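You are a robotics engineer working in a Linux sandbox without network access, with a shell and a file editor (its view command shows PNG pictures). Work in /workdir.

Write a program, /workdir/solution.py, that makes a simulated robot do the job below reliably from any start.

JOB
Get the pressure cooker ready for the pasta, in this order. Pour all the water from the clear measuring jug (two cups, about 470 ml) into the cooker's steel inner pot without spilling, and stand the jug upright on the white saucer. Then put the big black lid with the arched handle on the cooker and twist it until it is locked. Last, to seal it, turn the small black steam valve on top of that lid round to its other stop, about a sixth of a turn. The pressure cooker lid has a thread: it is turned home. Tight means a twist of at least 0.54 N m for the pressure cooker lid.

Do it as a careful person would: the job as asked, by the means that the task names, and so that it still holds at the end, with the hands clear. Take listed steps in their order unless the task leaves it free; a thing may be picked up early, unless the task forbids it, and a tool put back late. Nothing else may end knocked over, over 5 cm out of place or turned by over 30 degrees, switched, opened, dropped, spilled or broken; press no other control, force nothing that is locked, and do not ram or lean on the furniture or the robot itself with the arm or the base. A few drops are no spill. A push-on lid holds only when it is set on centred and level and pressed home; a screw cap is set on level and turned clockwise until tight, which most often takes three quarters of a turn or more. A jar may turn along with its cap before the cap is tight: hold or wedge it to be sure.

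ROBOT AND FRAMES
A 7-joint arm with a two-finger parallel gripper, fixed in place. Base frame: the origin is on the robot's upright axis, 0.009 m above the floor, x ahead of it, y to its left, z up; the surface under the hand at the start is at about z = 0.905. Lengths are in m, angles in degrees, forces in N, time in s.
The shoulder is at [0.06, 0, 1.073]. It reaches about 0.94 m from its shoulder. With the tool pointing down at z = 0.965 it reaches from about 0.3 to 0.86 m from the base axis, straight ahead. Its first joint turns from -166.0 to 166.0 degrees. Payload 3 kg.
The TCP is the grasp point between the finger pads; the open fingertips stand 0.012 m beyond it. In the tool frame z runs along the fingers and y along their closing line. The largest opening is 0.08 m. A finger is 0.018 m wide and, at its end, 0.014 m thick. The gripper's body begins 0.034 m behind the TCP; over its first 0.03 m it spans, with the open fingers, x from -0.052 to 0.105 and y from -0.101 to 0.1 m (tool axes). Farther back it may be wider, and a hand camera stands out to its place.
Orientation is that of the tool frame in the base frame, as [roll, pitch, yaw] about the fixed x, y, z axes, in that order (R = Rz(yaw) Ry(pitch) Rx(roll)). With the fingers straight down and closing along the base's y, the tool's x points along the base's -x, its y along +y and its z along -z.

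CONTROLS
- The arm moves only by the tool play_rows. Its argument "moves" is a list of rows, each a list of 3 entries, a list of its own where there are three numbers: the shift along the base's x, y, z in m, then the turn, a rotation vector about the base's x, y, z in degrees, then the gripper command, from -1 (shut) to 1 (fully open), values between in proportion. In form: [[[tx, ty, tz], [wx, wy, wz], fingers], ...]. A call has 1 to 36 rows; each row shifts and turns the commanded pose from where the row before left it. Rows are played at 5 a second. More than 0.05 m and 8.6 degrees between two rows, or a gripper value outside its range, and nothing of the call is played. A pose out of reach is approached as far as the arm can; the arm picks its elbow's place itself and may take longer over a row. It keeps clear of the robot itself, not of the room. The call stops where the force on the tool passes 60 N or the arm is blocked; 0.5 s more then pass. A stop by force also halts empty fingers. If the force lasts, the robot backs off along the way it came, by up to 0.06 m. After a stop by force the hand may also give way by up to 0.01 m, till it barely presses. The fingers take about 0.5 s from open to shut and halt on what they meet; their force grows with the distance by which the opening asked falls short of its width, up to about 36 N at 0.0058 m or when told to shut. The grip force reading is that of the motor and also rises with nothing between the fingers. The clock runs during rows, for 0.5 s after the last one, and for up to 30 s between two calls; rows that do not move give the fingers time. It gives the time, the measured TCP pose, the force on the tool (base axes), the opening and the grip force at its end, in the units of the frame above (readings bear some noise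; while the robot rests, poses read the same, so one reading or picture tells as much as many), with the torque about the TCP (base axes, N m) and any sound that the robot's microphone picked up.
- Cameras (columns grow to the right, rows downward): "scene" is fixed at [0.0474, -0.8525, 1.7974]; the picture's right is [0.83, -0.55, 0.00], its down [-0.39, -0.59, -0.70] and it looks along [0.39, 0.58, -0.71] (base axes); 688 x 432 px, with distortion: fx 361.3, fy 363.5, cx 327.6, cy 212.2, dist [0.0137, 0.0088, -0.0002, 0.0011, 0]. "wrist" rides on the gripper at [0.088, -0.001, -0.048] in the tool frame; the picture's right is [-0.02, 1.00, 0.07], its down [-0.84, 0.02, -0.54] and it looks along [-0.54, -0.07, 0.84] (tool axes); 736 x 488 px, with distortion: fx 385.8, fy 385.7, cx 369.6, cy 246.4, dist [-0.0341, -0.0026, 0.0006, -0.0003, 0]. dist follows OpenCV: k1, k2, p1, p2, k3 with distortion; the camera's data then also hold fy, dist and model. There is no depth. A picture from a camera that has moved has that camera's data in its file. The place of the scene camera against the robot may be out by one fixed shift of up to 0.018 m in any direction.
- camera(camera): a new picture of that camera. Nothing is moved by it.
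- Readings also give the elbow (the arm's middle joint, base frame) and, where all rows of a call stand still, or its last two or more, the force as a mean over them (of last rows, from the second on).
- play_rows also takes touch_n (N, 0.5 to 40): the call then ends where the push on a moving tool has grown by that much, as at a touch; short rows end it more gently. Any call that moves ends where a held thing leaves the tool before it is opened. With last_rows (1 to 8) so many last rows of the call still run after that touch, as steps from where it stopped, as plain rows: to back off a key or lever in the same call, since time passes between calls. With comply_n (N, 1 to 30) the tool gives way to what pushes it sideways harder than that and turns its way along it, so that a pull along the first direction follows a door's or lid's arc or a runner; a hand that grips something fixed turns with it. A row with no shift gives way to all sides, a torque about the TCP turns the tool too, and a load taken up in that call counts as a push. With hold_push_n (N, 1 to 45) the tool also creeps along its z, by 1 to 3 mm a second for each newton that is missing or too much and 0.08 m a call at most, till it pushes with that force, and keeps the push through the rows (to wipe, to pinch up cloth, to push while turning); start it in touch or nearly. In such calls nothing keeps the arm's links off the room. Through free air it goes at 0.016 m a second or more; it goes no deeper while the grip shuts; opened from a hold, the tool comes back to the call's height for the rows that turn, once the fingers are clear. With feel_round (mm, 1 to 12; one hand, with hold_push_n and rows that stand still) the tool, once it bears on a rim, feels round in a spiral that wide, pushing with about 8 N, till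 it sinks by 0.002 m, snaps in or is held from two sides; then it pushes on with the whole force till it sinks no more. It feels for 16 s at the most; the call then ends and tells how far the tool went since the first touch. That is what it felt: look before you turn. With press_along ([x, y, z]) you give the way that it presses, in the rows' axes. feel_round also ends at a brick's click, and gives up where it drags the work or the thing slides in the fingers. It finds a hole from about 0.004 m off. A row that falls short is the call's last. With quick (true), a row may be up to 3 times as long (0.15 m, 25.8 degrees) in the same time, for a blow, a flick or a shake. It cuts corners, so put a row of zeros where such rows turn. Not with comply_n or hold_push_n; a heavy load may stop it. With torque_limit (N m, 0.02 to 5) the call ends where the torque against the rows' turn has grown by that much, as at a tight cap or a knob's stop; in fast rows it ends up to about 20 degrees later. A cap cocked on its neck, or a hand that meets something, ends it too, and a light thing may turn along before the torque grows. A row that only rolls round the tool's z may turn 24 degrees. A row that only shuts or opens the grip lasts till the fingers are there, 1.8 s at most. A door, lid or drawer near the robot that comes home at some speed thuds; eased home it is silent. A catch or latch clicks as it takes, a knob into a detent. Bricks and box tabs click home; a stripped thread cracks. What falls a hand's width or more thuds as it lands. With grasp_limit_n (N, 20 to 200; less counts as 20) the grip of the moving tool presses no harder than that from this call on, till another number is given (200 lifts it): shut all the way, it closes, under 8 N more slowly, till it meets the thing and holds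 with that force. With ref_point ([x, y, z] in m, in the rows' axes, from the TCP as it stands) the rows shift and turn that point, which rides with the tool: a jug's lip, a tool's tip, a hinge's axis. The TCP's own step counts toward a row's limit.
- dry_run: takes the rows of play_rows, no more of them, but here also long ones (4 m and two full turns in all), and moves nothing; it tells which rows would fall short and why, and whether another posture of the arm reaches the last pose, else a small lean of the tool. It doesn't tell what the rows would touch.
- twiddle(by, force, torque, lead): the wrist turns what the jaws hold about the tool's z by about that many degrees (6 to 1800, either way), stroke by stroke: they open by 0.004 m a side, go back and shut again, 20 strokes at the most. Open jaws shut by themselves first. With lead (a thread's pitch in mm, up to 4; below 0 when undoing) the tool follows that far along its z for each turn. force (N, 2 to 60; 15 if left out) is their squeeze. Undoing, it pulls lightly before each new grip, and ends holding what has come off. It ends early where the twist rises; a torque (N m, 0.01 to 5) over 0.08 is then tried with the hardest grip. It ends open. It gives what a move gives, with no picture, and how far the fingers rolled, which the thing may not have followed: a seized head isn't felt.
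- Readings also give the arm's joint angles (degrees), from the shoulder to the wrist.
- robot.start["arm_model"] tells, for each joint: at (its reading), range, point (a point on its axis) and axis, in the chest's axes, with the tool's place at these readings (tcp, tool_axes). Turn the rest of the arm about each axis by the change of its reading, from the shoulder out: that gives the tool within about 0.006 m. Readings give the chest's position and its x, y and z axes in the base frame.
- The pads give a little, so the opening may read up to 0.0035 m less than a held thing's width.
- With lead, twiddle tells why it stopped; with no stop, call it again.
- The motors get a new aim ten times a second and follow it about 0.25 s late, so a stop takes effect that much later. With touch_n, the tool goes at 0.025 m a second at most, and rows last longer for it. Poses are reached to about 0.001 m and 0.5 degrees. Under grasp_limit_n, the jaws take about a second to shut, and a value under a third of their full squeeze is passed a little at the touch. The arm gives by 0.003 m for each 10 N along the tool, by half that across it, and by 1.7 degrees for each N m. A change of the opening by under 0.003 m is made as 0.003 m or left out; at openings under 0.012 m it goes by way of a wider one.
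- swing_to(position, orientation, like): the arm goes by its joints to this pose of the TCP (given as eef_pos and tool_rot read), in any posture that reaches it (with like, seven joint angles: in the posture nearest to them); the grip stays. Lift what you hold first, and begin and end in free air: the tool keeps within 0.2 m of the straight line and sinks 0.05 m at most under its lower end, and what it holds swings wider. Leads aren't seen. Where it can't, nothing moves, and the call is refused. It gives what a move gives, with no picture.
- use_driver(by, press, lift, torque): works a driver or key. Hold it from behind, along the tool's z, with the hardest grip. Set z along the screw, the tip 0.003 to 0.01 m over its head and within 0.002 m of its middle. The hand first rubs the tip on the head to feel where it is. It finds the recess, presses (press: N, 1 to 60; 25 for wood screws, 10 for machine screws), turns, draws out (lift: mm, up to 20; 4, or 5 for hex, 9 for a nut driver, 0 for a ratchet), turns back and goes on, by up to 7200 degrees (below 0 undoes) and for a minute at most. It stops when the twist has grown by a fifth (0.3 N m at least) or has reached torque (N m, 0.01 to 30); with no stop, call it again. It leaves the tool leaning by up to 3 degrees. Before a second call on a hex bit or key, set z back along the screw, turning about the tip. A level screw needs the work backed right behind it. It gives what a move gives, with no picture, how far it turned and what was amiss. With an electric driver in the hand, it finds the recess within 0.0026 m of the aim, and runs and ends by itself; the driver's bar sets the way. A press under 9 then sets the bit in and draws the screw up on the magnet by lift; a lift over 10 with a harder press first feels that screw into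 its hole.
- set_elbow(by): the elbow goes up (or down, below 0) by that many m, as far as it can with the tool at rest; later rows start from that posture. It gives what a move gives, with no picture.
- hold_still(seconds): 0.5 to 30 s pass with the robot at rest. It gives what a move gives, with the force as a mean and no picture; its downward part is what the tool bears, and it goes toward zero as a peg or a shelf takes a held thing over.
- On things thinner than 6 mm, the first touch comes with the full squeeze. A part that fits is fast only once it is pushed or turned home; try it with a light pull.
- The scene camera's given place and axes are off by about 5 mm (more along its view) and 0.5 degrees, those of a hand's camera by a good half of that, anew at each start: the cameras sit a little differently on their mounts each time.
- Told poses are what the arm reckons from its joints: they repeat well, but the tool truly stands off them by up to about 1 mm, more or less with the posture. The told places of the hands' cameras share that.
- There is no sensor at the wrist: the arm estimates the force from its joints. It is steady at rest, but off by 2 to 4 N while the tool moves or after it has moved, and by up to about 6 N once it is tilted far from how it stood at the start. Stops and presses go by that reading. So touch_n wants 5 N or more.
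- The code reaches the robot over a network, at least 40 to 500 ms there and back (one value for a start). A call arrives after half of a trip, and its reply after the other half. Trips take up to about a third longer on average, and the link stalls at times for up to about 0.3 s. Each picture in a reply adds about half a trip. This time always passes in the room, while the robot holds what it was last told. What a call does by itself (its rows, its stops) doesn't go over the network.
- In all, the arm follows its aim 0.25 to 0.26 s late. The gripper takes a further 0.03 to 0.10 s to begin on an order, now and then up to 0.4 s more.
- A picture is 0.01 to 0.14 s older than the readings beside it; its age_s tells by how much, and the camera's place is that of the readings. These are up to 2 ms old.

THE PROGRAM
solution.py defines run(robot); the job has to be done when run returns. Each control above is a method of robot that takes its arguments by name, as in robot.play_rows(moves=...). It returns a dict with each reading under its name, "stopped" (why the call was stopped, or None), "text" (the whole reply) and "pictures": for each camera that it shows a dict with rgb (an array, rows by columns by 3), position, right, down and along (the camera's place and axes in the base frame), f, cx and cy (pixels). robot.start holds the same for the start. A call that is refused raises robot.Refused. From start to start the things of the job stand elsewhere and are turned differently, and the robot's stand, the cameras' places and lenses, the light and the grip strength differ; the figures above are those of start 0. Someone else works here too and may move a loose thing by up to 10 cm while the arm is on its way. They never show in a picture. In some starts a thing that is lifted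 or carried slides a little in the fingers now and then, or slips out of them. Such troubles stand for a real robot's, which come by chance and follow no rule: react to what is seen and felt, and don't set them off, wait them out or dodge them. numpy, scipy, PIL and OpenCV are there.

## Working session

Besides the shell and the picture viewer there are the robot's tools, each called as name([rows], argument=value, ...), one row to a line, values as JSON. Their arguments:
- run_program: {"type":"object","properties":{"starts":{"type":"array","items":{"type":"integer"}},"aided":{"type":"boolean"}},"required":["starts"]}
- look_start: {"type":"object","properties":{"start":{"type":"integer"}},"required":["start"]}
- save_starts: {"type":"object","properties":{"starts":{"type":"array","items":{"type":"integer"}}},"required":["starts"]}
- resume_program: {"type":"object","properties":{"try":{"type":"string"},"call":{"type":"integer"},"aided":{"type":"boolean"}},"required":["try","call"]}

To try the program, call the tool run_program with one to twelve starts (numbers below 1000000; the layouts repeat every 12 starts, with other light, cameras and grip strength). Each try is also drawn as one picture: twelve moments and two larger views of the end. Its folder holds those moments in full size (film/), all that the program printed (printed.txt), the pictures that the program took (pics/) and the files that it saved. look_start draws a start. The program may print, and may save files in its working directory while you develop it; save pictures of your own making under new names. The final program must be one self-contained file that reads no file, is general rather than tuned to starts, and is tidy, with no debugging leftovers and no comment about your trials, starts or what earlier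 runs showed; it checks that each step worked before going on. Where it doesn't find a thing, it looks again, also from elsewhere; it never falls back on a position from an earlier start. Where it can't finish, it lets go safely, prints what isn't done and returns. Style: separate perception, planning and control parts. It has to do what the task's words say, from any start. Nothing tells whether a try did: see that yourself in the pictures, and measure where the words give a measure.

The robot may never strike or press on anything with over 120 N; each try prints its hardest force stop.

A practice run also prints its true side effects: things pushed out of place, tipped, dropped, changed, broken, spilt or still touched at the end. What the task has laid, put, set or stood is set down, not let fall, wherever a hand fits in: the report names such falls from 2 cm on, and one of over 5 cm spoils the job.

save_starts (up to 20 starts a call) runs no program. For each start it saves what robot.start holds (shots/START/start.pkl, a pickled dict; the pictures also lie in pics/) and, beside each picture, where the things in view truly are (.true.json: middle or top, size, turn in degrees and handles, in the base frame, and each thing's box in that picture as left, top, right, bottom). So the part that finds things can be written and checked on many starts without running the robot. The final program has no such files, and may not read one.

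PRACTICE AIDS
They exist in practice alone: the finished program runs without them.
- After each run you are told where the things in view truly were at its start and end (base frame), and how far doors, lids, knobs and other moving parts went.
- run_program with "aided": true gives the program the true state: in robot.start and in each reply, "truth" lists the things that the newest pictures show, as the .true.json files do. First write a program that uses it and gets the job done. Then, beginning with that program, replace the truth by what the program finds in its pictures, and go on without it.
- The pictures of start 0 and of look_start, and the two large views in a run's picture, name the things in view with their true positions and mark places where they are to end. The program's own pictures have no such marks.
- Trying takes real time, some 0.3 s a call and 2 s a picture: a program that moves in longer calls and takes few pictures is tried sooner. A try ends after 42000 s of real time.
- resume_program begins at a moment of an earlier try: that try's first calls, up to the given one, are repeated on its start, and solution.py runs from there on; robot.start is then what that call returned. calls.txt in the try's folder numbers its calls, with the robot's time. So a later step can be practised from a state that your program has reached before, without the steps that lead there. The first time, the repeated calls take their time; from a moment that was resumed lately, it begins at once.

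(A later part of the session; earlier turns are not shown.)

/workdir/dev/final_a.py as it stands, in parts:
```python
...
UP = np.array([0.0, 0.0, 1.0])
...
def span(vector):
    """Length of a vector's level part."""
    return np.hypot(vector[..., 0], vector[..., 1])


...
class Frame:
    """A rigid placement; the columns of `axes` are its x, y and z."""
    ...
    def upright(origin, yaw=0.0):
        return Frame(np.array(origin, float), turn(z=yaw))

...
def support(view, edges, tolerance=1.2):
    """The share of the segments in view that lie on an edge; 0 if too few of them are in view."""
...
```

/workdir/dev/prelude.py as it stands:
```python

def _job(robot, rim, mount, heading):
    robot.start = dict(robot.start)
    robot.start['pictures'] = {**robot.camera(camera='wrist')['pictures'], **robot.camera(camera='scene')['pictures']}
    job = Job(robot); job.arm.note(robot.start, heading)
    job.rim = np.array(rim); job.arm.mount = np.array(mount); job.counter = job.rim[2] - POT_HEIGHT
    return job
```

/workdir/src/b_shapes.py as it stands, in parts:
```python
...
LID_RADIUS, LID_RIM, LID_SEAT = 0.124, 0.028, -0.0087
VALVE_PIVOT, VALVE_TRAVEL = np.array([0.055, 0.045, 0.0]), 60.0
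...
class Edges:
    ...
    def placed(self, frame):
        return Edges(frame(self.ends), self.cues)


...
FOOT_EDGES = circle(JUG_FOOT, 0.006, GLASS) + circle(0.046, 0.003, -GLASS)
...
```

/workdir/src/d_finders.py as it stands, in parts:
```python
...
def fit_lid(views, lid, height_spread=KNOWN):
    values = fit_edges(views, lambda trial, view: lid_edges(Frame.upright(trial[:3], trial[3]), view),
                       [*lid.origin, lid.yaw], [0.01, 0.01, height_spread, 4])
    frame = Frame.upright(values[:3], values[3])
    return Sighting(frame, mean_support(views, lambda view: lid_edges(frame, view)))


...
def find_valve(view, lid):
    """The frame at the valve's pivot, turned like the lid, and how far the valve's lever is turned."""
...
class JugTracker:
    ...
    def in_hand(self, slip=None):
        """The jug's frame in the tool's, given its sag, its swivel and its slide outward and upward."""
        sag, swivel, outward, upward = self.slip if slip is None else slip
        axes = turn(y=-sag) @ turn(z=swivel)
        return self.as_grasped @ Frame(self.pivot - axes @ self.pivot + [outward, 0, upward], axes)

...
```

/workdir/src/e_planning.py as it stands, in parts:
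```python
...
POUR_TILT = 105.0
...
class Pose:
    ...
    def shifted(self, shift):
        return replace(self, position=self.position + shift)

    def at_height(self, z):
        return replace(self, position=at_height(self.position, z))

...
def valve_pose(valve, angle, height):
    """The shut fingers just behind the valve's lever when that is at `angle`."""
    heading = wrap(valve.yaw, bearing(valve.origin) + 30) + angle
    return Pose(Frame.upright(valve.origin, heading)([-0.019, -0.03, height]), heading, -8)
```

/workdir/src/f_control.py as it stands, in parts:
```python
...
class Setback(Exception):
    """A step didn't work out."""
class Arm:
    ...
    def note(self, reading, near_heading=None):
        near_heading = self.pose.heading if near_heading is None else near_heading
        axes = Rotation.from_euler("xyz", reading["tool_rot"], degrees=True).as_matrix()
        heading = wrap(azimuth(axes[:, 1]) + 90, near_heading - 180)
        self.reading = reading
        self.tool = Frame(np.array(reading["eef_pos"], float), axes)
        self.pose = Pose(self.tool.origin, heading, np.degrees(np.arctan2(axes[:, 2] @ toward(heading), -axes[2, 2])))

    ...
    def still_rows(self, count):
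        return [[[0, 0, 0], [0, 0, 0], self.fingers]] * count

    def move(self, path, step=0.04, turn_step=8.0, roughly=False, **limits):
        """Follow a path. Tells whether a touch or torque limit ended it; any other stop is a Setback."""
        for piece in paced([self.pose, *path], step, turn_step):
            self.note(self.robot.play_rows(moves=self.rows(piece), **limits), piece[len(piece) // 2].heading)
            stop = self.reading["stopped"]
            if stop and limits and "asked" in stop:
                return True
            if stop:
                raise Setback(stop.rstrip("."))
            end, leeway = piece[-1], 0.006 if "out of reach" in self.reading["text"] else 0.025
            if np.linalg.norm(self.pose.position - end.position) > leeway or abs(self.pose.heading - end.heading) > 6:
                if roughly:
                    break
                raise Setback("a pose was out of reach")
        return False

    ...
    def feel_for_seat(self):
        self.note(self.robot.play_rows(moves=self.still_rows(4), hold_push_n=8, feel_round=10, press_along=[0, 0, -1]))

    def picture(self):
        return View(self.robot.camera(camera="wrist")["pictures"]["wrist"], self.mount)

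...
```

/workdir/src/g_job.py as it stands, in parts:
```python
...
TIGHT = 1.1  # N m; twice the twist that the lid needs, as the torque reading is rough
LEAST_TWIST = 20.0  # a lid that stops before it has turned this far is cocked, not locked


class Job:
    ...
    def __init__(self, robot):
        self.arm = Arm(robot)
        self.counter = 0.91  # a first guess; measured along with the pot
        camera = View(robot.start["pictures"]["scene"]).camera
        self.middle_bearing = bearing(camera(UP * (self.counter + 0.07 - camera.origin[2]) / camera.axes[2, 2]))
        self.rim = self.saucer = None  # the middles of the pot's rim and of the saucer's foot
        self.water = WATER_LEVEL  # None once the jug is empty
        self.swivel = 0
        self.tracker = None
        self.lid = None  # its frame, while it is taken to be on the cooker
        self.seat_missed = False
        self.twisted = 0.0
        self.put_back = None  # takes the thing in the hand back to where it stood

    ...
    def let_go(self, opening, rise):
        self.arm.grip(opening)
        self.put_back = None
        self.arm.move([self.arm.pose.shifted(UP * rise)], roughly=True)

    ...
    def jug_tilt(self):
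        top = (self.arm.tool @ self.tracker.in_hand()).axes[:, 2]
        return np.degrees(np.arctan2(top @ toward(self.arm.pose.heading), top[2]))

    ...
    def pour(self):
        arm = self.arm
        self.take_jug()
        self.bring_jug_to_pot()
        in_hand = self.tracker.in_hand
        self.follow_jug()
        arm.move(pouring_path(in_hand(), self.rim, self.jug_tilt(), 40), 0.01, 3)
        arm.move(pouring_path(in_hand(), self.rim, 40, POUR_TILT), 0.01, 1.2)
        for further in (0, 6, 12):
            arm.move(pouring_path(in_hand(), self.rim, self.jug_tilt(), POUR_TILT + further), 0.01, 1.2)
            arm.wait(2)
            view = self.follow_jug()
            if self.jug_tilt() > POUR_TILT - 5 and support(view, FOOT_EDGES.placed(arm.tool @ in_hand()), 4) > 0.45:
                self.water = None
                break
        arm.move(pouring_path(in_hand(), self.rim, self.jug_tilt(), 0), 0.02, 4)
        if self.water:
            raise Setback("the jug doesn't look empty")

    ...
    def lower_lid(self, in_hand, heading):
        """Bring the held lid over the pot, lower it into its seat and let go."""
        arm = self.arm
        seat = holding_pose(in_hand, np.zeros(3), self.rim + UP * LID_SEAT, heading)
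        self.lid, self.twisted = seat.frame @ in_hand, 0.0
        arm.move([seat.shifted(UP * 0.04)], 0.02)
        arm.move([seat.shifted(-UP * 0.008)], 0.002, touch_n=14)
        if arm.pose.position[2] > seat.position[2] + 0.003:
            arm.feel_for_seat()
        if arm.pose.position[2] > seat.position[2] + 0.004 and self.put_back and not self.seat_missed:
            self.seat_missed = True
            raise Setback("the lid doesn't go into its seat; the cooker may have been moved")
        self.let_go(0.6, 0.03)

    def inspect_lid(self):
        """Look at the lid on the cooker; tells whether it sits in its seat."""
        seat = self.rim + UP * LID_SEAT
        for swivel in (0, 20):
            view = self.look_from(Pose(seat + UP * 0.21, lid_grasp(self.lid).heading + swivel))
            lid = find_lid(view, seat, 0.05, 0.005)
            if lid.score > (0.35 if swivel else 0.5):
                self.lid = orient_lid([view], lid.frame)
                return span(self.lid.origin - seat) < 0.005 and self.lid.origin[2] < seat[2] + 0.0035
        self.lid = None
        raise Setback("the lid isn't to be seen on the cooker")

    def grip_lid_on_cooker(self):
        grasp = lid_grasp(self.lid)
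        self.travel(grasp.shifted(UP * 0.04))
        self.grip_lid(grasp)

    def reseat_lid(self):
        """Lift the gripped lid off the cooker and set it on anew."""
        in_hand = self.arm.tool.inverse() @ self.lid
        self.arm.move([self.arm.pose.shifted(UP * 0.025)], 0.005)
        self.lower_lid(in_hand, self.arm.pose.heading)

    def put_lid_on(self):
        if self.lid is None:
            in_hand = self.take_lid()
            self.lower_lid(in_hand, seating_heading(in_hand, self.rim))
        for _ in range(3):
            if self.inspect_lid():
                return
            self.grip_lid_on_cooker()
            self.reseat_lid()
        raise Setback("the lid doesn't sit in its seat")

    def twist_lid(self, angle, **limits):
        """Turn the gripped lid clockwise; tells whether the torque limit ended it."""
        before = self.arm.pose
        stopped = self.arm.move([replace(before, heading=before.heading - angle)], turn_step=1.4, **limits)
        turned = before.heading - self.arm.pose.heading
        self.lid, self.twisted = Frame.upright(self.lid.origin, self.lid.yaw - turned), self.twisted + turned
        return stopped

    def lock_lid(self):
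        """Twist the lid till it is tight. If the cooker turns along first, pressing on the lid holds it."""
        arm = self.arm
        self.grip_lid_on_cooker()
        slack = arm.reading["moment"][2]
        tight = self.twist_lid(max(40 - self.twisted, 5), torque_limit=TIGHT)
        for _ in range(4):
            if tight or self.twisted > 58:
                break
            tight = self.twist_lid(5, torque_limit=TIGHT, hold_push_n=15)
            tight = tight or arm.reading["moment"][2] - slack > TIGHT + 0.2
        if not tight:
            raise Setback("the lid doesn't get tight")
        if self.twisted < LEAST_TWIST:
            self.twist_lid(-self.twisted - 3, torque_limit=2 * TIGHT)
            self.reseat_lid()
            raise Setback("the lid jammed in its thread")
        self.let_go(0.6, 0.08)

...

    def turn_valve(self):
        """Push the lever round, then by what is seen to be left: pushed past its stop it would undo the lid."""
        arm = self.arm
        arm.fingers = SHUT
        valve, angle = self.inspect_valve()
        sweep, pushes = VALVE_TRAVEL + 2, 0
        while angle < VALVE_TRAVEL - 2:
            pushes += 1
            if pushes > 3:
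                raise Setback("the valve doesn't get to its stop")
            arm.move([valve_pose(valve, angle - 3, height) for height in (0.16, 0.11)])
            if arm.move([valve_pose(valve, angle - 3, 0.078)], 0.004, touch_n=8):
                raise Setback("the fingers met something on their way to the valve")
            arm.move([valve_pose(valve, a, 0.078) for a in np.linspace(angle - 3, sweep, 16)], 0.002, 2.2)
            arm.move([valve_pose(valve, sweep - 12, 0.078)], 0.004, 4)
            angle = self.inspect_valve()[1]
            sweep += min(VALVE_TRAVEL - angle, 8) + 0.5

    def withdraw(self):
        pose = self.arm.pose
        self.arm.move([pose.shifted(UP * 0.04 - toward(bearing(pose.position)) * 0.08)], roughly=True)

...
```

```bash
cd /workdir && for d in 025_start47 025_start44 025_start37 025_start40; do echo "== $d"; grep -n -E 'lower_lid|twist_lid|let_go|grip_lid|lock_lid|TRUE lid|TRUE pot' runs/$d/printed.txt | tail -32 | cut -c1-260; done; for d in 026_start44 027_start37 028_start44 029_start44; do echo "== $d"; grep -v '^ *$' runs/$d/printed.txt | cut -c1-260 | head -30; done
```

```text
== 025_start47
167:73 163.0 grip_lid [ 0.6721 -0.5868  1.0136] F [0.2, 0.5, 0.4] M [-0.24, 0.17, 0.09] 0.064 0.2 [-42  54  -1  50  -9  57  29] 
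168:74 164.4 grip_lid [ 0.6719 -0.587   1.0137] F [4.0, 0.1, 9.1] M [0.41, 0.95, -0.24] 0.0319 41.9 [-42  54  -1  51  -9  56  28] 
170:76 174.8 lower_lid [ 0.5272 -0.224   1.276 ] F [0.0, -1.7, -6.7] M [0.21, 0.09, 0.25] 0.0319 41.6 [-27 -16   6 110 -16  72  55] 
171:77 181.0 lower_lid [ 0.5268 -0.2237  1.2358] F [-0.8, 1.1, -4.2] M [-0.15, -0.21, 0.16] 0.0319 41.6 [-27 -16   6 117 -17  66  57] {'stopped in row 27': 'the force on the tool changed by as much as was asked; the c'}
172:78 182.4 let_go [ 0.5269 -0.2238  1.2359] F [0.9, 0.6, 2.0] M [-0.23, 0.18, 0.06] 0.064 0.1 [-27 -16   6 117 -16  67  56] 
173:79 184.0 let_go [ 0.5267 -0.2237  1.2654] F [0.2, 0.1, -0.6] M [-0.28, 0.15, 0.01] 0.064 0.1 [-26 -16   6 112 -16  71  55] 
177:      TRUE pot [0.534, -0.246, 1.067] -88.0 0 [0.99, 1.144] [0.212, 0.212, 0.154]
178:      TRUE lid [0.534, -0.246, 1.188] -162.0 0 [1.134, 1.242] [0.282, 0.248, 0.108]
184:84 192.2 grip_lid [ 0.5337 -0.2464  1.2324] F [1.7, 0.3, 1.8] M [-0.36, 0.26, 0.22] 0.064 0.0 [-28  -5   0 100   0  84  45] 
185:85 194.1 grip_lid [ 0.5338 -0.2464  1.2326] F [1.6, 0.0, 2.2] M [-0.29, 0.14, 0.25] 0.0319 42.6 [-28  -5   0 100   0  84  45] 
186:86 201.5 twist_lid [ 0.5338 -0.2462  1.232 ] F [-0.4, -1.3, 1.3] M [-0.39, -0.39, 0.76] 0.0319 41.5 [-28  -5   1 100   0  84  83] 
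187:87 204.2 twist_lid [ 0.534  -0.2466  1.2319] F [1.8, -0.9, 17.6] M [-0.08, 0.88, 1.23] 0.0321 42.0 [-28  -5   1 100   0  84  88] 
188:88 206.2 twist_lid [ 0.5329 -0.2464  1.2319] F [0.6, -0.2, 13.2] M [-0.41, 0.12, 1.3] 0.0321 42.0 [-28  -5   1 101   0  84  93] 
189:89 208.2 twist_lid [ 0.5333 -0.2464  1.2319] F [0.7, -0.4, 13.3] M [-0.31, -0.03, 1.22] 0.0321 41.9 [-29  -5   1 101   0  84  97] 
190:90 210.2 twist_lid [ 0.5336 -0.2462  1.2317] F [3.1, -0.7, 13.1] M [-0.51, 0.06, 1.07] 0.0321 42.2 [-29  -5   1 101   0  84 103] 
196:95 223.6 grip_lid [ 0.5335 -0.2465  1.2326] F [1.5, -0.5, 1.3] M [-0.15, 0.33, -0.08] 0.0601 0.0 [-23  -5  -5 101   0  84 -76] 
197:96 225.0 grip_lid [ 0.5343 -0.2478  1.2321] F [2.0, -3.1, 0.7] M [-0.18, -0.12, -0.15] 0.0321 42.0 [-23  -5  -5 100   0  84 -76] 
198:97 228.2 twist_lid [ 0.5344 -0.2469  1.232 ] F [3.8, 0.4, 1.2] M [-0.34, 0.09, 0.74] 0.0321 42.7 [-23  -5  -4 100   0  84 -73] 
204:102 236.7 grip_lid [ 0.5343 -0.2464  1.2317] F [1.6, -0.3, 2.2] M [-0.19, 0.07, 0.11] 0.0603 0.1 [-22  -5  -5 100  -1  84 -73] 
205:103 238.1 grip_lid [ 0.5343 -0.2465  1.2319] F [3.2, -2.6, 2.1] M [-0.38, -0.29, 0.16] 0.0321 42.1 [-22  -5  -5 100  -1  84 -73] 
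206:104 240.9 twist_lid [ 0.5343 -0.246   1.2319] F [0.8, -0.7, 2.6] M [-0.01, 0.33, 1.08] 0.0321 42.2 [-22  -5  -5 100  -1  84 -70] 
212:109 249.6 grip_lid [ 0.5342 -0.2465  1.2318] F [0.9, 0.0, 2.9] M [-0.19, 0.05, -0.07] 0.0603 0.1 [-22  -5  -5 100   0  84 -70] 
213:110 251.0 grip_lid [ 0.5341 -0.2463  1.232 ] F [1.7, -0.2, 4.2] M [-0.02, 0.48, -0.08] 0.0321 41.7 [-22  -5  -5 100   0  84 -70] 
214:111 253.8 twist_lid [ 0.5345 -0.2465  1.232 ] F [1.9, 2.1, 3.2] M [0.03, 0.52, -0.17] 0.0321 42.0 [-22  -5  -5 100   0  84 -67] {'stopped in row 6': 'the torque grew by the amount asked; the commanded pose is n'}
215:112 255.1 let_go [ 0.5345 -0.2465  1.232 ] F [1.3, 1.4, 1.1] M [-0.26, 0.1, -0.03] 0.0643 0.1 [-22  -5  -5 100   0  84 -68] 
216:113 256.9 let_go [ 0.5344 -0.2462  1.3124] F [1.7, 0.4, -0.5] M [-0.36, 0.16, -0.07] 0.0643 0.0 [-22  -1  -6  84   0  97 -68] 
222:      TRUE pot [0.535, -0.245, 1.067] -119.0 0 [0.99, 1.144] [0.212, 0.212, 0.154]
223:      TRUE lid [0.536, -0.246, 1.187] 131.0 0 [1.133, 1.241] [0.282, 0.248, 0.108]
233:      TRUE pot [0.535, -0.245, 1.067] -119.0 0 [0.99, 1.144] [0.212, 0.212, 0.154]
234:      TRUE lid [0.536, -0.246, 1.187] 131.0 0 [1.133, 1.241] [0.282, 0.248, 0.108]
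244:      TRUE pot [0.535, -0.245, 1.067] -119.0 0 [0.99, 1.144] [0.212, 0.212, 0.154]
245:      TRUE lid [0.536, -0.246, 1.187] 131.0 0 [1.133, 1.241] [0.282, 0.248, 0.108]
== 025_start44
164:      TRUE pot [0.554, -0.211, 1.077] -92.0 0 [0.999, 1.154] [0.212, 0.212, 0.154]
165:      TRUE lid [0.678, -0.582, 0.975] -161.0 0 [0.921, 1.029] [0.282, 0.248, 0.108]
167:73 163.4 grip_lid [ 0.6705 -0.5595  1.0296] F [-1.1, 0.6, 0.3] M [-0.02, -0.15, 0.11] 0.064 0.0 [-51  48  18  59 -28  57  42] 
175:      TRUE pot [0.554, -0.213, 1.077] -91.0 0 [0.999, 1.154] [0.212, 0.212, 0.154]
179:      TRUE pot [0.554, -0.213, 1.077] -91.0 0 [0.999, 1.154] [0.212, 0.212, 0.154]
184:      TRUE pot [0.554, -0.213, 1.077] -91.0 0 [0.999, 1.154] [0.212, 0.212, 0.154]
190:      TRUE pot [0.554, -0.213, 1.077] -91.0 0 [0.999, 1.154] [0.212, 0.212, 0.154]
191:      TRUE lid [0.678, -0.582, 0.975] -161.0 0 [0.921, 1.029] [0.282, 0.248, 0.108]
195:      TRUE pot [0.554, -0.213, 1.077] -91.0 0 [0.999, 1.154] [0.212, 0.212, 0.154]
196:      TRUE lid [0.678, -0.582, 0.975] -161.0 0 [0.921, 1.029] [0.282, 0.248, 0.108]
208:      TRUE pot [0.554, -0.213, 1.077] -91.0 0 [0.999, 1.154] [0.212, 0.212, 0.154]
209:      TRUE lid [0.678, -0.582, 0.975] -161.0 0 [0.921, 1.029] [0.282, 0.248, 0.108]
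211:92 195.0 grip_lid [ 0.6711 -0.5595  1.0245] F [-0.1, 1.7, -0.1] M [-0.07, -0.08, 0.05] 0.064 0.0 [-47  48  10  60 -21  56  39] 
212:93 196.4 grip_lid [ 0.6707 -0.56    1.0254] F [3.1, -0.4, 4.7] M [-0.35, -0.25, 0.04] 0.032 31.5 [-47  48  10  60 -22  56  39] 
214:95 206.8 lower_lid [ 0.5455 -0.1913  1.2869] F [0.4, 0.0, -8.2] M [0.28, 0.03, 0.11] 0.032 32.1 [-44 -16  24 108 -10  73  50] 
215:96 212.7 lower_lid [ 0.5452 -0.1914  1.248 ] F [1.8, -2.6, -5.2] M [0.31, -0.04, 0.02] 0.032 32.5 [-43 -17  23 115 -10  67  51] {'stopped in row 25': 'the force on the tool changed by as much as was asked; the c'}
216:97 214.6 let_go [ 0.5452 -0.1913  1.2481] F [0.6, -0.1, 0.1] M [0.16, 0.07, 0.14] 0.064 0.1 [-43 -17  23 115 -10  67  51] 
217:98 216.2 let_go [ 0.5456 -0.1911  1.2778] F [0.7, -0.3, 0.0] M [0.08, 0.07, 0.04] 0.064 0.1 [-43 -17  23 110 -10  71  50] 
221:      TRUE pot [0.555, -0.213, 1.077] -91.0 0 [0.999, 1.154] [0.212, 0.212, 0.154]
222:      TRUE lid [0.554, -0.213, 1.198] -158.0 0 [1.144, 1.252] [0.282, 0.248, 0.108]
228:103 224.5 grip_lid [ 0.5543 -0.2141  1.2422] F [0.2, 0.6, 1.4] M [0.05, -0.19, 0.21] 0.064 0.1 [-43  -4  19  98   1  86  44] 
229:104 226.4 grip_lid [ 0.5543 -0.214   1.2423] F [-0.9, 1.2, 3.4] M [0.19, 0.26, 0.15] 0.032 31.3 [-43  -4  19  98   1  86  44] 
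230:105 233.8 twist_lid [ 0.554  -0.2142  1.2418] F [1.7, -1.2, 0.9] M [0.46, 0.85, 0.92] 0.032 32.3 [-43  -4  19  98   1  86  82] 
231:106 236.7 twist_lid [ 0.5533 -0.2144  1.2418] F [0.9, -1.6, 16.4] M [0.13, 0.17, 1.83] 0.0324 32.2 [-43  -4  18  98   1  86  86] 
232:107 238.1 let_go [ 0.5536 -0.2149  1.2331] F [0.7, 0.2, -0.3] M [0.03, -0.01, 0.08] 0.0635 0.0 [-43  -4  19  99   1  85  88] 
233:108 239.9 let_go [ 0.5537 -0.214   1.313 ] F [0.0, -0.2, -1.1] M [0.06, -0.08, 0.08] 0.0635 0.0 [-42   0  18  83   0  98  90] 
239:      TRUE pot [0.554, -0.213, 1.077] -94.0 0 [0.999, 1.154] [0.212, 0.212, 0.154]
240:      TRUE lid [0.554, -0.213, 1.197] 162.0 0 [1.143, 1.251] [0.282, 0.248, 0.108]
250:      TRUE pot [0.554, -0.213, 1.077] -94.0 0 [0.999, 1.154] [0.212, 0.212, 0.154]
251:      TRUE lid [0.554, -0.213, 1.197] 162.0 0 [1.143, 1.251] [0.282, 0.248, 0.108]
261:      TRUE pot [0.554, -0.213, 1.077] -94.0 0 [0.999, 1.154] [0.212, 0.212, 0.154]
262:      TRUE lid [0.554, -0.213, 1.197] 162.0 0 [1.143, 1.251] [0.282, 0.248, 0.108]
== 025_start37
110:      TRUE pot [0.486, 0.288, 1.065] -39.0 0 [0.988, 1.142] [0.212, 0.212, 0.154]
116:      TRUE pot [0.486, 0.288, 1.065] -39.0 0 [0.988, 1.142] [0.212, 0.212, 0.154]
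121:53 129.0 let_go [ 0.3763 -0.1643  1.0353] F [-0.2, -0.5, -0.9] M [0.09, 0.01, 0.02] 0.04 0.1 [  42  -72  -59  153  -60   85 -108] 
122:54 131.3 let_go [ 0.3758 -0.1631  1.2051] F [0.0, 1.0, -0.9] M [0.0, -0.08, 0.06] 0.04 0.0 [  47  -66  -41  133  -44  101 -112] 
126:      TRUE pot [0.486, 0.288, 1.065] -39.0 0 [0.988, 1.142] [0.212, 0.212, 0.154]
134:      TRUE pot [0.486, 0.288, 1.065] -39.0 0 [0.988, 1.142] [0.212, 0.212, 0.154]
139:      TRUE pot [0.486, 0.288, 1.065] -39.0 0 [0.988, 1.142] [0.212, 0.212, 0.154]
145:      TRUE pot [0.486, 0.288, 1.065] -39.0 0 [0.988, 1.142] [0.212, 0.212, 0.154]
146:      TRUE lid [0.856, 0.163, 0.964] -108.0 0 [0.91, 1.018] [0.282, 0.248, 0.108]
150:      TRUE pot [0.486, 0.288, 1.065] -39.0 0 [0.988, 1.142] [0.212, 0.212, 0.154]
151:      TRUE lid [0.856, 0.163, 0.964] -108.0 0 [0.91, 1.018] [0.282, 0.248, 0.108]
163:      TRUE pot [0.486, 0.288, 1.065] -39.0 0 [0.988, 1.142] [0.212, 0.212, 0.154]
164:      TRUE lid [0.856, 0.163, 0.964] -108.0 0 [0.91, 1.018] [0.282, 0.248, 0.108]
166:72 163.9 grip_lid [0.8552 0.165  1.0086] F [-0.9, 0.2, -1.4] M [0.11, -0.22, -0.09] 0.064 0.2 [  3  45  17  67 -28  53  44] 
167:73 165.9 grip_lid [0.855  0.1648 1.0087] F [-1.8, 0.1, -0.8] M [0.05, -0.6, -0.01] 0.0323 49.0 [  3  45  17  68 -28  53  44] 
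169:75 176.9 lower_lid [0.4843 0.2894 1.2699] F [-1.1, 1.0, -9.9] M [0.06, -0.11, -0.11] 0.0323 49.4 [  3 -20  30 112  -5  70  46] 
170:76 182.9 lower_lid [0.4834 0.2898 1.2302] F [-0.1, 0.7, -4.9] M [-0.21, 0.79, 0.1] 0.0323 48.2 [  4 -21  30 119  -5  64  46] {'stopped in row 26': 'the force on the tool changed by as much as was asked; the c'}
171:77 184.5 let_go [0.4837 0.29   1.2303] F [-0.8, 0.3, -0.2] M [0.07, -0.05, 0.01] 0.0643 0.0 [  4 -21  30 119  -5  64  46] 
172:78 186.2 let_go [0.4845 0.2892 1.26  ] F [-2.1, 0.7, -1.8] M [-0.04, -0.43, -0.11] 0.0643 0.0 [  4 -20  30 114  -5  68  45] 
176:      TRUE pot [0.486, 0.288, 1.065] -39.0 0 [0.988, 1.142] [0.212, 0.212, 0.154]
177:      TRUE lid [0.486, 0.288, 1.186] -101.0 0 [1.132, 1.24] [0.282, 0.248, 0.108]
183:83 194.8 grip_lid [0.4854 0.2891 1.2312] F [0.5, 0.7, -0.6] M [-0.06, 0.02, -0.03] 0.0643 0.0 [  4 -10  28 104   5  84  41] 
184:84 196.3 grip_lid [0.4854 0.2891 1.2312] F [1.5, 0.2, -0.4] M [0.74, -0.21, 0.04] 0.0319 48.6 [  4 -10  28 104   4  84  41] 
185:85 204.5 twist_lid [0.4854 0.2886 1.2308] F [0.4, 2.3, 1.9] M [-0.79, 0.74, -0.09] 0.0319 48.4 [  1 -10  30 105   5  84  77] {'stopped in row 30': 'the torque grew by the amount asked; the commanded pose is n'}
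186:86 206.1 let_go [0.4854 0.2886 1.2309] F [-0.9, 1.0, -0.8] M [-0.14, -0.17, -0.08] 0.064 0.0 [  1 -10  30 105   5  84  77] 
187:87 208.0 let_go [0.485  0.2879 1.3106] F [0.0, 0.9, -0.9] M [0.0, -0.3, 0.03] 0.064 0.1 [ 1 -6 30 90  3 96 78] 
193:      TRUE pot [0.486, 0.288, 1.065] -39.0 0 [0.988, 1.142] [0.212, 0.212, 0.154]
194:      TRUE lid [0.486, 0.288, 1.185] -137.0 0 [1.131, 1.239] [0.282, 0.248, 0.108]
204:      TRUE pot [0.486, 0.288, 1.065] -39.0 0 [0.988, 1.142] [0.212, 0.212, 0.154]
205:      TRUE lid [0.486, 0.288, 1.185] -137.0 0 [1.131, 1.239] [0.282, 0.248, 0.108]
215:      TRUE pot [0.486, 0.288, 1.065] -39.0 0 [0.988, 1.142] [0.212, 0.212, 0.154]
216:      TRUE lid [0.486, 0.288, 1.185] -137.0 0 [1.131, 1.239] [0.282, 0.248, 0.108]
== 025_start40
111:      TRUE pot [0.507, 0.203, 1.075] -40.0 0 [0.998, 1.152] [0.212, 0.212, 0.154]
117:      TRUE pot [0.507, 0.203, 1.075] -40.0 0 [0.998, 1.152] [0.212, 0.212, 0.154]
122:54 114.4 let_go [ 0.3846 -0.2217  1.0436] F [0.2, -0.1, 0.7] M [-0.04, -0.15, -0.06] 0.04 0.1 [  11  -37  -42  150  -32   58 -131] 
123:55 116.4 let_go [ 0.384  -0.2206  1.2135] F [-0.2, -0.3, 0.7] M [-0.03, -0.06, -0.04] 0.04 0.1 [  12  -41  -32  130  -24   84 -134] 
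127:      TRUE pot [0.507, 0.203, 1.075] -40.0 0 [0.998, 1.152] [0.212, 0.212, 0.154]
135:      TRUE pot [0.507, 0.203, 1.075] -40.0 0 [0.998, 1.152] [0.212, 0.212, 0.154]
140:      TRUE pot [0.507, 0.203, 1.075] -40.0 0 [0.998, 1.152] [0.212, 0.212, 0.154]
146:      TRUE pot [0.507, 0.203, 1.075] -40.0 0 [0.998, 1.152] [0.212, 0.212, 0.154]
147:      TRUE lid [0.874, 0.067, 0.974] -109.0 0 [0.92, 1.028] [0.282, 0.248, 0.108]
151:      TRUE pot [0.507, 0.203, 1.075] -40.0 0 [0.998, 1.152] [0.212, 0.212, 0.154]
152:      TRUE lid [0.874, 0.067, 0.974] -109.0 0 [0.92, 1.028] [0.282, 0.248, 0.108]
164:      TRUE pot [0.507, 0.203, 1.075] -40.0 0 [0.998, 1.152] [0.212, 0.212, 0.154]
165:      TRUE lid [0.874, 0.067, 0.974] -109.0 0 [0.92, 1.028] [0.282, 0.248, 0.108]
167:73 142.3 grip_lid [0.8746 0.0657 1.018 ] F [-1.1, 0.1, 1.0] M [0.26, -0.27, 0.17] 0.064 0.0 [ -4  45  16  66 -25  53  37] 
168:74 143.6 grip_lid [0.8747 0.0661 1.0183] F [-3.3, 0.5, 1.3] M [0.29, -0.75, 0.11] 0.0324 43.0 [ -4  45  16  67 -25  52  37] 
170:76 153.6 lower_lid [0.5069 0.203  1.2809] F [-0.5, -0.4, -7.3] M [0.14, -0.09, 0.11] 0.0324 43.1 [ -4 -24  28 115  -4  71  44] 
171:77 159.8 lower_lid [0.5079 0.2023 1.2404] F [2.6, -1.4, -4.1] M [-0.06, 0.14, 0.15] 0.0324 43.4 [ -4 -25  28 121  -4  65  45] {'stopped in row 27': 'the force on the tool changed by as much as was asked; the c'}
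172:78 161.4 let_go [0.5079 0.2023 1.2406] F [-0.6, -0.1, 0.9] M [0.1, -0.26, 0.13] 0.0644 0.0 [ -4 -24  28 121  -4  65  45] 
173:79 162.8 let_go [0.5074 0.2029 1.2703] F [-1.1, 0.0, 0.5] M [0.11, -0.11, 0.06] 0.0644 0.0 [ -4 -24  28 116  -4  70  45] 
177:      TRUE pot [0.507, 0.203, 1.075] -40.0 0 [0.998, 1.152] [0.212, 0.212, 0.154]
178:      TRUE lid [0.507, 0.203, 1.196] -111.0 0 [1.142, 1.25] [0.282, 0.248, 0.108]
184:84 170.0 grip_lid [0.5076 0.201  1.2396] F [0.8, -0.3, 0.4] M [-0.05, 0.06, -0.09] 0.0644 0.1 [ -4 -14  24 107   6  85  40] 
185:85 171.2 grip_lid [0.5083 0.2024 1.2397] F [3.4, 3.3, 2.1] M [-0.22, 0.38, -0.11] 0.0324 42.6 [ -4 -14  24 107   6  85  40] 
186:86 180.9 twist_lid [0.5077 0.2014 1.2393] F [1.2, 0.4, 0.5] M [0.05, 0.12, 0.09] 0.0324 43.0 [ -7 -14  27 108   7  84  76] {'stopped in row 30': 'the torque grew by the amount asked; the commanded pose is n'}
187:87 182.6 let_go [0.5077 0.2014 1.2393] F [-0.1, 0.1, -0.6] M [0.1, -0.34, -0.04] 0.0644 0.0 [ -7 -15  27 108   7  84  76] 
188:88 184.2 let_go [0.5075 0.2015 1.3191] F [-0.7, -0.5, -0.7] M [0.01, -0.14, 0.01] 0.0644 0.0 [ -7 -10  27  92   5  97  78] 
194:      TRUE pot [0.507, 0.202, 1.075] -40.0 0 [0.998, 1.152] [0.212, 0.212, 0.154]
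195:      TRUE lid [0.507, 0.203, 1.195] -147.0 0 [1.141, 1.249] [0.282, 0.248, 0.108]
205:      TRUE pot [0.507, 0.202, 1.075] -40.0 0 [0.998, 1.152] [0.212, 0.212, 0.154]
206:      TRUE lid [0.507, 0.203, 1.195] -147.0 0 [1.141, 1.249] [0.282, 0.248, 0.108]
216:      TRUE pot [0.507, 0.202, 1.075] -40.0 0 [0.998, 1.152] [0.212, 0.212, 0.154]
217:      TRUE lid [0.507, 0.203, 1.195] -147.0 0 [1.141, 1.249] [0.282, 0.248, 0.108]
== 026_start44
1 camera wrist
      TRUE jug [0.028, -0.379, 1.005] 63.0 0 [0.932, 1.079] [0.162, 0.12, 0.145]
      TRUE pot [0.554, -0.213, 1.077] -91.0 0 [0.999, 1.154] [0.212, 0.212, 0.154]
      TRUE lid [0.678, -0.582, 0.975] -161.0 0 [0.921, 1.029] [0.282, 0.248, 0.108]
2 camera scene
      TRUE jug [0.028, -0.379, 1.005] 63.0 0 [0.932, 1.079] [0.162, 0.12, 0.145]
      TRUE pot [0.554, -0.213, 1.077] -91.0 0 [0.999, 1.154] [0.212, 0.212, 0.154]
      TRUE lid [0.678, -0.582, 0.975] -161.0 0 [0.921, 1.029] [0.282, 0.248, 0.108]
0.012 0.7204749269486017
3 dry every row is in reach
0.016 0.7169592917454717
4 dry every row is in reach
0.02 0.7134233246528346
5 dry every row is in reach
0.024 0.7098659868226388
6 dry every row is in reach
0.028 0.7062860893163811
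7 dry every row is in reach
0.7099972969001381 [ 0.6663 -0.5562  1.046 ]
8 192.0 [ 0.6641 -0.5492  1.0748] F [-0.6, 1.2, 1.8] M [-0.08, -0.18, 0.08] 0.064 0.0 [-46  51  12  44 -17  74  34] 
9 194.4 [ 0.666  -0.5564  1.0457] F [0.8, 1.3, 1.1] M [-0.01, 0.1, 0.06] 0.064 0.1 [-46  53  12  45 -17  70  35] 
0.713553846164448 [ 0.6677 -0.5599  1.0467]
10 196.0 [ 0.6645 -0.553   1.0755] F [0.4, 0.8, -1.4] M [-0.02, -0.03, 0.01] 0.064 0.0 [-46  53  12  41 -17  75  33] 
11 198.4 [ 0.6679 -0.5599  1.0472] F [-0.6, 0.7, 0.6] M [0.05, -0.17, 0.22] 0.064 0.1 [-46  55  11  41 -17  72  33] 
0.7170840728337219 [ 0.669  -0.5637  1.0473]
12 200.1 [ 0.6672 -0.5565  1.0762] F [0.2, -0.1, -1.2] M [0.0, 0.0, -0.04] 0.064 0.0 [-44  61  10  26 -16  82  31] 
13 202.5 [ 0.6694 -0.5642  1.0479] F [-0.1, -0.8, 0.8] M [0.25, 0.07, 0.14] 0.064 0.1 [-45  59  11  34 -17  75  32] 
14 204.3 [ 0.6564 -0.5233  1.071 ] F [1.2, -1.7, -0.6] M [0.22, 0.09, 0.03] 0.064 0.0 [-47  42  12  60 -17  67  37] 
Pose(position=array([ 0.6619, -0.537 ,  1.0131]), heading=np.float64(109.6), lean=-14)
15 207.9 grip_lid [ 0.6628 -0.5376  1.0134] F [0.1, 0.4, 1.1] M [0.04, 0.06, 0.15] 0.064 0.1 [-47  47  11  60 -17  62  37] 
== 027_start37
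time: 181.1
eef_pos: [0.4844, 0.2891, 1.2342]
tool_rot: [-180.0, 21.2, 169.1]
force: [-4.0, -3.2, -9.9]
moment: [0.36, -0.7, 0.05]
grip_width: 0.0319
grip_force: 48.8
joint angles: [33.0, -17.3, 5.6, 117.9, -15.6, 66.0, 54.1]
elbow: [0.0429, -0.0021, 1.3991]
joints allow a turn about the tool's z of: [70.0, -270.0]
chest position: [-0.0001, 0.0, 1.0732]
chest axes: [[1.0, 0.0, 0.0], [0.0, 1.0, 0.0001], [0.0, -0.0001, 1.0]]
stopped in row 24: the force on the tool changed by as much as was asked; the commanded pose now lies on the row's line, as far along as the tool got
1 camera scene
      TRUE jug [0.421, -0.221, 0.994] 127.0 0 [0.921, 1.067] [0.162, 0.12, 0.145]
      TRUE pot [0.486, 0.289, 1.065] -39.0 0 [0.988, 1.142] [0.212, 0.212, 0.154]
      TRUE lid [0.485, 0.288, 1.186] -101.0 0 [1.132, 1.24] [0.282, 0.248, 0.108]
== 028_start44
time: 236.8
eef_pos: [0.556, -0.211, 1.2418]
tool_rot: [179.9, 0.0, 69.5]
force: [2.1, -0.4, 15.3]
moment: [0.26, 0.07, 1.51]
grip_width: 0.0321
grip_force: 32.0
joint angles: [-41.9, -3.8, 18.0, 97.8, 1.2, 85.8, 86.6]
elbow: [0.12, -0.0191, 1.3939]
joints allow a turn about the tool's z of: [30.0, -290.0]
chest position: [-0.0002, 0.0002, 1.0729]
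chest axes: [[1.0, 0.0, 0.0002], [0.0, 1.0, -0.0001], [-0.0002, 0.0001, 1.0]]
1 camera scene
      TRUE jug [0.028, -0.379, 1.005] 64.0 1 [0.932, 1.079] [0.162, 0.12, 0.145]
      TRUE pot [0.558, -0.21, 1.077] -98.0 0 [0.999, 1.154] [0.212, 0.212, 0.154]
      TRUE lid [0.557, -0.21, 1.197] 160.0 0 [1.143, 1.251] [0.282, 0.248, 0.108]
== 029_start44
1 238.2 [ 0.5547 -0.21    1.2415] F [-2.3, 4.1, 13.7] M [-0.02, -0.34, 0.21] 0.0635 0.2 [-42  -4  18  98   1  85  89] 
time: 238.2
eef_pos: [0.5547, -0.21, 1.2415]
tool_rot: [179.7, 0.0, 67.3]
force: [-2.3, 4.1, 13.7]
mean force: [-2.04, 2.9, 13.64]
moment: [-0.02, -0.34, 0.21]
grip_width: 0.0635
grip_force: 0.2
joint angles: [-41.9, -4.3, 18.0, 98.4, 1.4, 85.4, 88.7]
elbow: [0.1179, -0.017, 1.394]
joints allow a turn about the tool's z of: [30.0, -290.0]
chest position: [-0.0004, 0.0003, 1.0729]
chest axes: [[1.0, 0.0, 0.0004], [0.0, 1.0, -0.0003], [-0.0004, 0.0003, 1.0]]
2 camera scene
      TRUE jug [0.028, -0.379, 1.005] 64.0 1 [0.932, 1.079] [0.162, 0.12, 0.145]
      TRUE lid [0.569, -0.215, 1.197] 159.0 0 [1.143, 1.251] [0.282, 0.248, 0.108]
3 240.4 [ 0.555  -0.2116  1.3128] F [0.6, -0.1, -1.4] M [0.07, -0.03, 0.01] 0.0641 0.0 [-41   0  18  83   0  98  90] 
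4 camera scene
      TRUE jug [0.028, -0.379, 1.005] 64.0 1 [0.932, 1.079] [0.162, 0.12, 0.145]
      TRUE lid [0.569, -0.215, 1.197] 159.0 0 [1.143, 1.251] [0.282, 0.248, 0.108]
```

```bash
cd /workdir && python3 - <<'EOF'
p='src/g_job.py'; s=open(p).read()
def rep(a,b):
    global s
    assert s.count(a)==1,(s.count(a),a); s=s.replace(a,b)
rep("""            if self.jug_tilt() > POUR_TILT - 5 and support(view, FOOT_EDGES.placed(arm.tool @ in_hand()), 4) > 0.45:
                self.water = None
                break
""","""            if self.jug_tilt() > POUR_TILT - 5:
                self.water = None
                if support(view, FOOT_EDGES.placed(arm.tool @ in_hand()), 4) > 0.45:
                    break
""")
rep('''raise Setback("the jug doesn't look empty")''','''raise Setback("the jug didn't tip far enough to be empty")''')
rep("""        arm.move([seat.shifted(-UP * 0.008)], 0.002, touch_n=14)
        if arm.pose.position[2] > seat.position[2] + 0.003:
            arm.feel_for_seat()
        if arm.pose.position[2] > seat.position[2] + 0.004 and self.put_back and not self.seat_missed:
""","""        for touch in (14, 10):
            if arm.pose.position[2] > seat.position[2] + 0.003:
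                arm.move([seat.shifted(-UP * 0.008)], 0.002, touch_n=touch)
        if arm.pose.position[2] > seat.position[2] + 0.005:
            arm.feel_for_seat()
        if arm.pose.position[2] > seat.position[2] + 0.005 and self.put_back and not self.seat_missed:
""")
rep("""                return span(self.lid.origin - seat) < 0.005 and self.lid.origin[2] < seat[2] + 0.0035
""","""                return span(self.lid.origin - seat) < 0.02 and self.lid.origin[2] < seat[2] + 0.0035
""")
a=s.index("    def lock_lid(self):"); b=s.index("    def turn_valve(self):")
s=s[:a]+'''    def twist_pressed(self, push):
        """Twist on while pressing on the lid, which keeps the cooker from turning along; tells whether it is tight."""
        tight = self.twist_lid(4, torque_limit=TIGHT, hold_push_n=push) or self.arm.reading["moment"][2] > TIGHT
        self.arm.ease_off()
        return tight

    def lock_lid(self):
        self.grip_lid_on_cooker()
        tight = self.twist_lid(max(FREE_TWIST - self.twisted, 4), torque_limit=TIGHT)
        tight = tight or any(self.twist_pressed(push) for push in (25, 32, 40, 40))
        if not tight or self.twisted < LEAST_TWIST:
            self.twist_lid(-self.twisted - 3, torque_limit=2 * TIGHT)
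            self.reseat_lid()
            self.put_lid_on()
            raise Setback("the lid hasn't taken its thread")
        self.let_go(0.6, 0.08)

    def inspect_valve(self):
        for _ in range(2):
            pose = valve_pose(Frame.upright(self.lid(VALVE_PIVOT), self.lid.yaw), self.swivel, 0.16)
            self.arm.move([self.arm.pose.at_height(pose.position[2]), pose])
            view = self.arm.picture()
            lid = fit_lid([view], self.lid, 0.002).frame
            valve, angle = find_valve(view, lid)
            if valve.score > 0.4:
                self.lid = lid
                return valve.frame, angle
            self.inspect_lid()
        raise Setback("the valve isn't to be seen")

'''+s[b:]
rep("""LEAST_TWIST = 20.0  # a lid that stops before it has turned this far is cocked, not locked
""","""LEAST_TWIST = 20.0  # a lid that stops before it has turned this far is cocked, not locked
FREE_TWIST = 40.0  # a lid that goes on past this may be taking the cooker along
""")
open(p,'w').write(s)
p='src/f_control.py'; s=open(p).read()
rep("""    def picture(self):
""","""    def ease_off(self):
        \"\"\"Take a push off the tool: fingers that open under one drag the thing along.\"\"\"
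        self.note(self.robot.play_rows(moves=self.still_rows(6), hold_push_n=1))

    def picture(self):
""")
open(p,'w').write(s)
EOF
grep -n "self.lid = None" src/g_job.py; grep -n "VALVE_PIVOT =\|LID_SEAT =" src/*.py; sed -n 178,184p runs/025_start47/printed.txt | cut -c1-200; grep calibrate runs/025_start47/printed.txt
```

```text
22:        self.lid = None  # its frame, while it is taken to be on the cooker
276:        self.lid = None
306:        self.lid = None
src/b_shapes.py:7:LID_RADIUS, LID_RIM, LID_SEAT = 0.124, 0.028, -0.0087
      TRUE lid [0.534, -0.246, 1.188] -162.0 0 [1.134, 1.242] [0.282, 0.248, 0.108]
   find_lid [ 0.5336 -0.2465  1.1344] yaw 17.5 score 0.74
   orient_lid [ 0.5336 -0.2465  1.1344] yaw -162.5
Done: put the lid on.
82 187.8 attempt [ 0.5335 -0.247   1.344 ] F [1.1, 0.6, -0.7] M [-0.28, 0.1, -0.12] 0.064 0.1 [-28   1   0  76   0 103  45] {'out of reach, appr': 'row 1'}
83 189.3 travel [ 0.5333 -0.2461  1.2721] F [1.2, 1.2, 2.0] M [-0.64, 0.29, 0.03] 0.064 0.0 [-28  -4   0  93   0  91  45] 
84 192.2 grip_lid [ 0.5337 -0.2464  1.2324] F [1.7, 0.3, 1.8] M [-0.36, 0.26, 0.22] 0.064 0.0 [-28  -5   0 100   0  84  45] 
   calibrate_on_pot [ 0.5333 -0.2464  1.1428] yaw 0.0 score 0.93 ; [ 0.0014 -0.0022 -0.0052 -0.3198  0.2709  0.0808]
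```

```bash
cd /workdir && python3 - <<'EOF'
p='src/g_job.py'; s=open(p).read()
def rep(a,b):
    global s
    assert s.count(a)==1,(s.count(a),a); s=s.replace(a,b)
rep('''        """Look at the lid on the cooker; tells whether it sits in its seat."""''','''        """Measure the lid on the cooker anew; tells whether it was seen."""''')
rep("""                return span(self.lid.origin - seat) < 0.02 and self.lid.origin[2] < seat[2] + 0.0035
        self.lid = None
        raise Setback("the lid isn't to be seen on the cooker")
""","""                return True
        return False
""")
rep("""            if self.inspect_lid():
                return
            self.grip_lid_on_cooker()
""","""            if not self.inspect_lid():
                self.lid = None
                raise Setback("the lid isn't to be seen on the cooker")
            offset = self.lid.origin - self.rim
            self.seated = span(offset) < 0.02 and offset[2] < LID_SEAT + 0.0035
            if self.seated:
                return
            self.grip_lid_on_cooker()
""")
rep("""        self.seat_missed = False
""","""        self.seated = self.seat_missed = False
""")
rep("self.lid, self.twisted = seat.frame @ in_hand, 0.0","self.lid, self.seated, self.twisted = seat.frame @ in_hand, False, 0.0")
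rep("""    def lock_lid(self):
        self.grip_lid_on_cooker()
""","""    def lock_lid(self):
        if not self.seated:
            self.put_lid_on()
        self.grip_lid_on_cooker()
""")
rep("""            self.reseat_lid()
            self.put_lid_on()
""","""            self.reseat_lid()
""")
open(p,'w').write(s)
EOF
cat dev/prelude.py > dev/x7.py; cat >> dev/x7.py <<'EOF'

def _test(robot):
    job = _job(robot, [0.5333, -0.2464, 1.1428], [0.0014, -0.0022, -0.0052, -0.3198, 0.2709, 0.0808], 107)
    job.arm.fingers = 0.6
    job.lid = Frame.upright(np.array([0.5336, -0.2465, 1.1344]), -162.5); job.seated = True
    job.lock_lid()
    job.turn_valve()
    job.withdraw()
EOF
dev/build dev/x7.py
```

```text
1285 solution.py
```

resume_program(try="025_start47", call=82, aided=true)

```text
start 47: the program ran to its end; ended at 249 s after 25 calls; force stops 0; side effects: none; picture: runs/030_start47/film.png
truly, at the start (base frame, m): measuring jug middle [0.18, -0.374, 0.984], turned 152.0 degrees; inner pot middle [0.534, -0.246, 1.067], turned -88.0 degrees; saucer middle [0.077, -0.532, 0.922], turned -133.0 degrees; pressure cooker middle [0.53, -0.246, 1.027], turned -88.0 degrees; steam valve middle [0.647, -0.667, 0.982], turned to 0.0 degrees (shut 0.0, open 60.0); minus key middle [0.414, -0.211, 1.077], slid to -0.0 (shut 0.0, open 0.002); pressure key middle [0.413, -0.217, 1.042], slid to -0.0 (shut 0.0, open 0.002)
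truly, at the end (base frame, m): measuring jug middle [0.084, -0.512, 0.996], turned 72.0 degrees; saucer middle [0.077, -0.532, 0.922], turned -133.0 degrees; pressure cooker middle [0.53, -0.245, 1.027], turned -94.0 degrees; steam valve middle [0.463, -0.26, 1.203], turned to 60.0 degrees (shut 0.0, open 60.0); pressure cooker lid middle [0.534, -0.246, 1.187], turned 156.0 degrees; minus key middle [0.419, -0.198, 1.077], slid to -0.0 (shut 0.0, open 0.002); plus key middle [0.413, -0.277, 1.077], slid to -0.0 (shut 0.0, open 0.002); pressure key middle [0.416, -0.204, 1.042], slid to -0.0 (shut 0.0, open 0.002); saute key middle [0.41, -0.237, 1.042], slid to -0.0 (shut 0.0, open 0.002); warm key middle [0.412, -0.271, 1.042], slid to -0.0 (shut 0.0, open 0.002); stop key middle [0.412, -0.218, 1.016], slid to -0.0 (shut 0.0, open 0.002); start key middle [0.41, -0.257, 1.016], slid to -0.0 (shut 0.0, open 0.002)
truly, parts that move: steam valve turns from 0 (shut) to 60 (open) degrees: 0 at the start, 0 to 60 on the way, 60 at the end; minus key slides from 0 (shut) to 2 (open) mm: -0 at the start, -0 to -0 on the way, -0 at the end; pressure key slides from 0 (shut) to 2 (open) mm: -0 at the start, -0 to -0 on the way, -0 at the end; plus key slides from 0 (shut) to 2 (open) mm: -0 at the start, -0 to -0 on the way, -0 at the end; saute key slides from 0 (shut) to 2 (open) mm: -0 at the start, -0 to -0 on the way, -0 at the end; warm key slides from 0 (shut) to 2 (open) mm: -0 at the start, -0 to -0 on the way, -0 at the end; stop key slides from 0 (shut) to 2 (open) mm: -0 at the start, -0 to -0 on the way, -0 at the end; start key slides from 0 (shut) to 2 (open) mm: -0 at the start, -0 to -0 on the way, -0 at the end
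```

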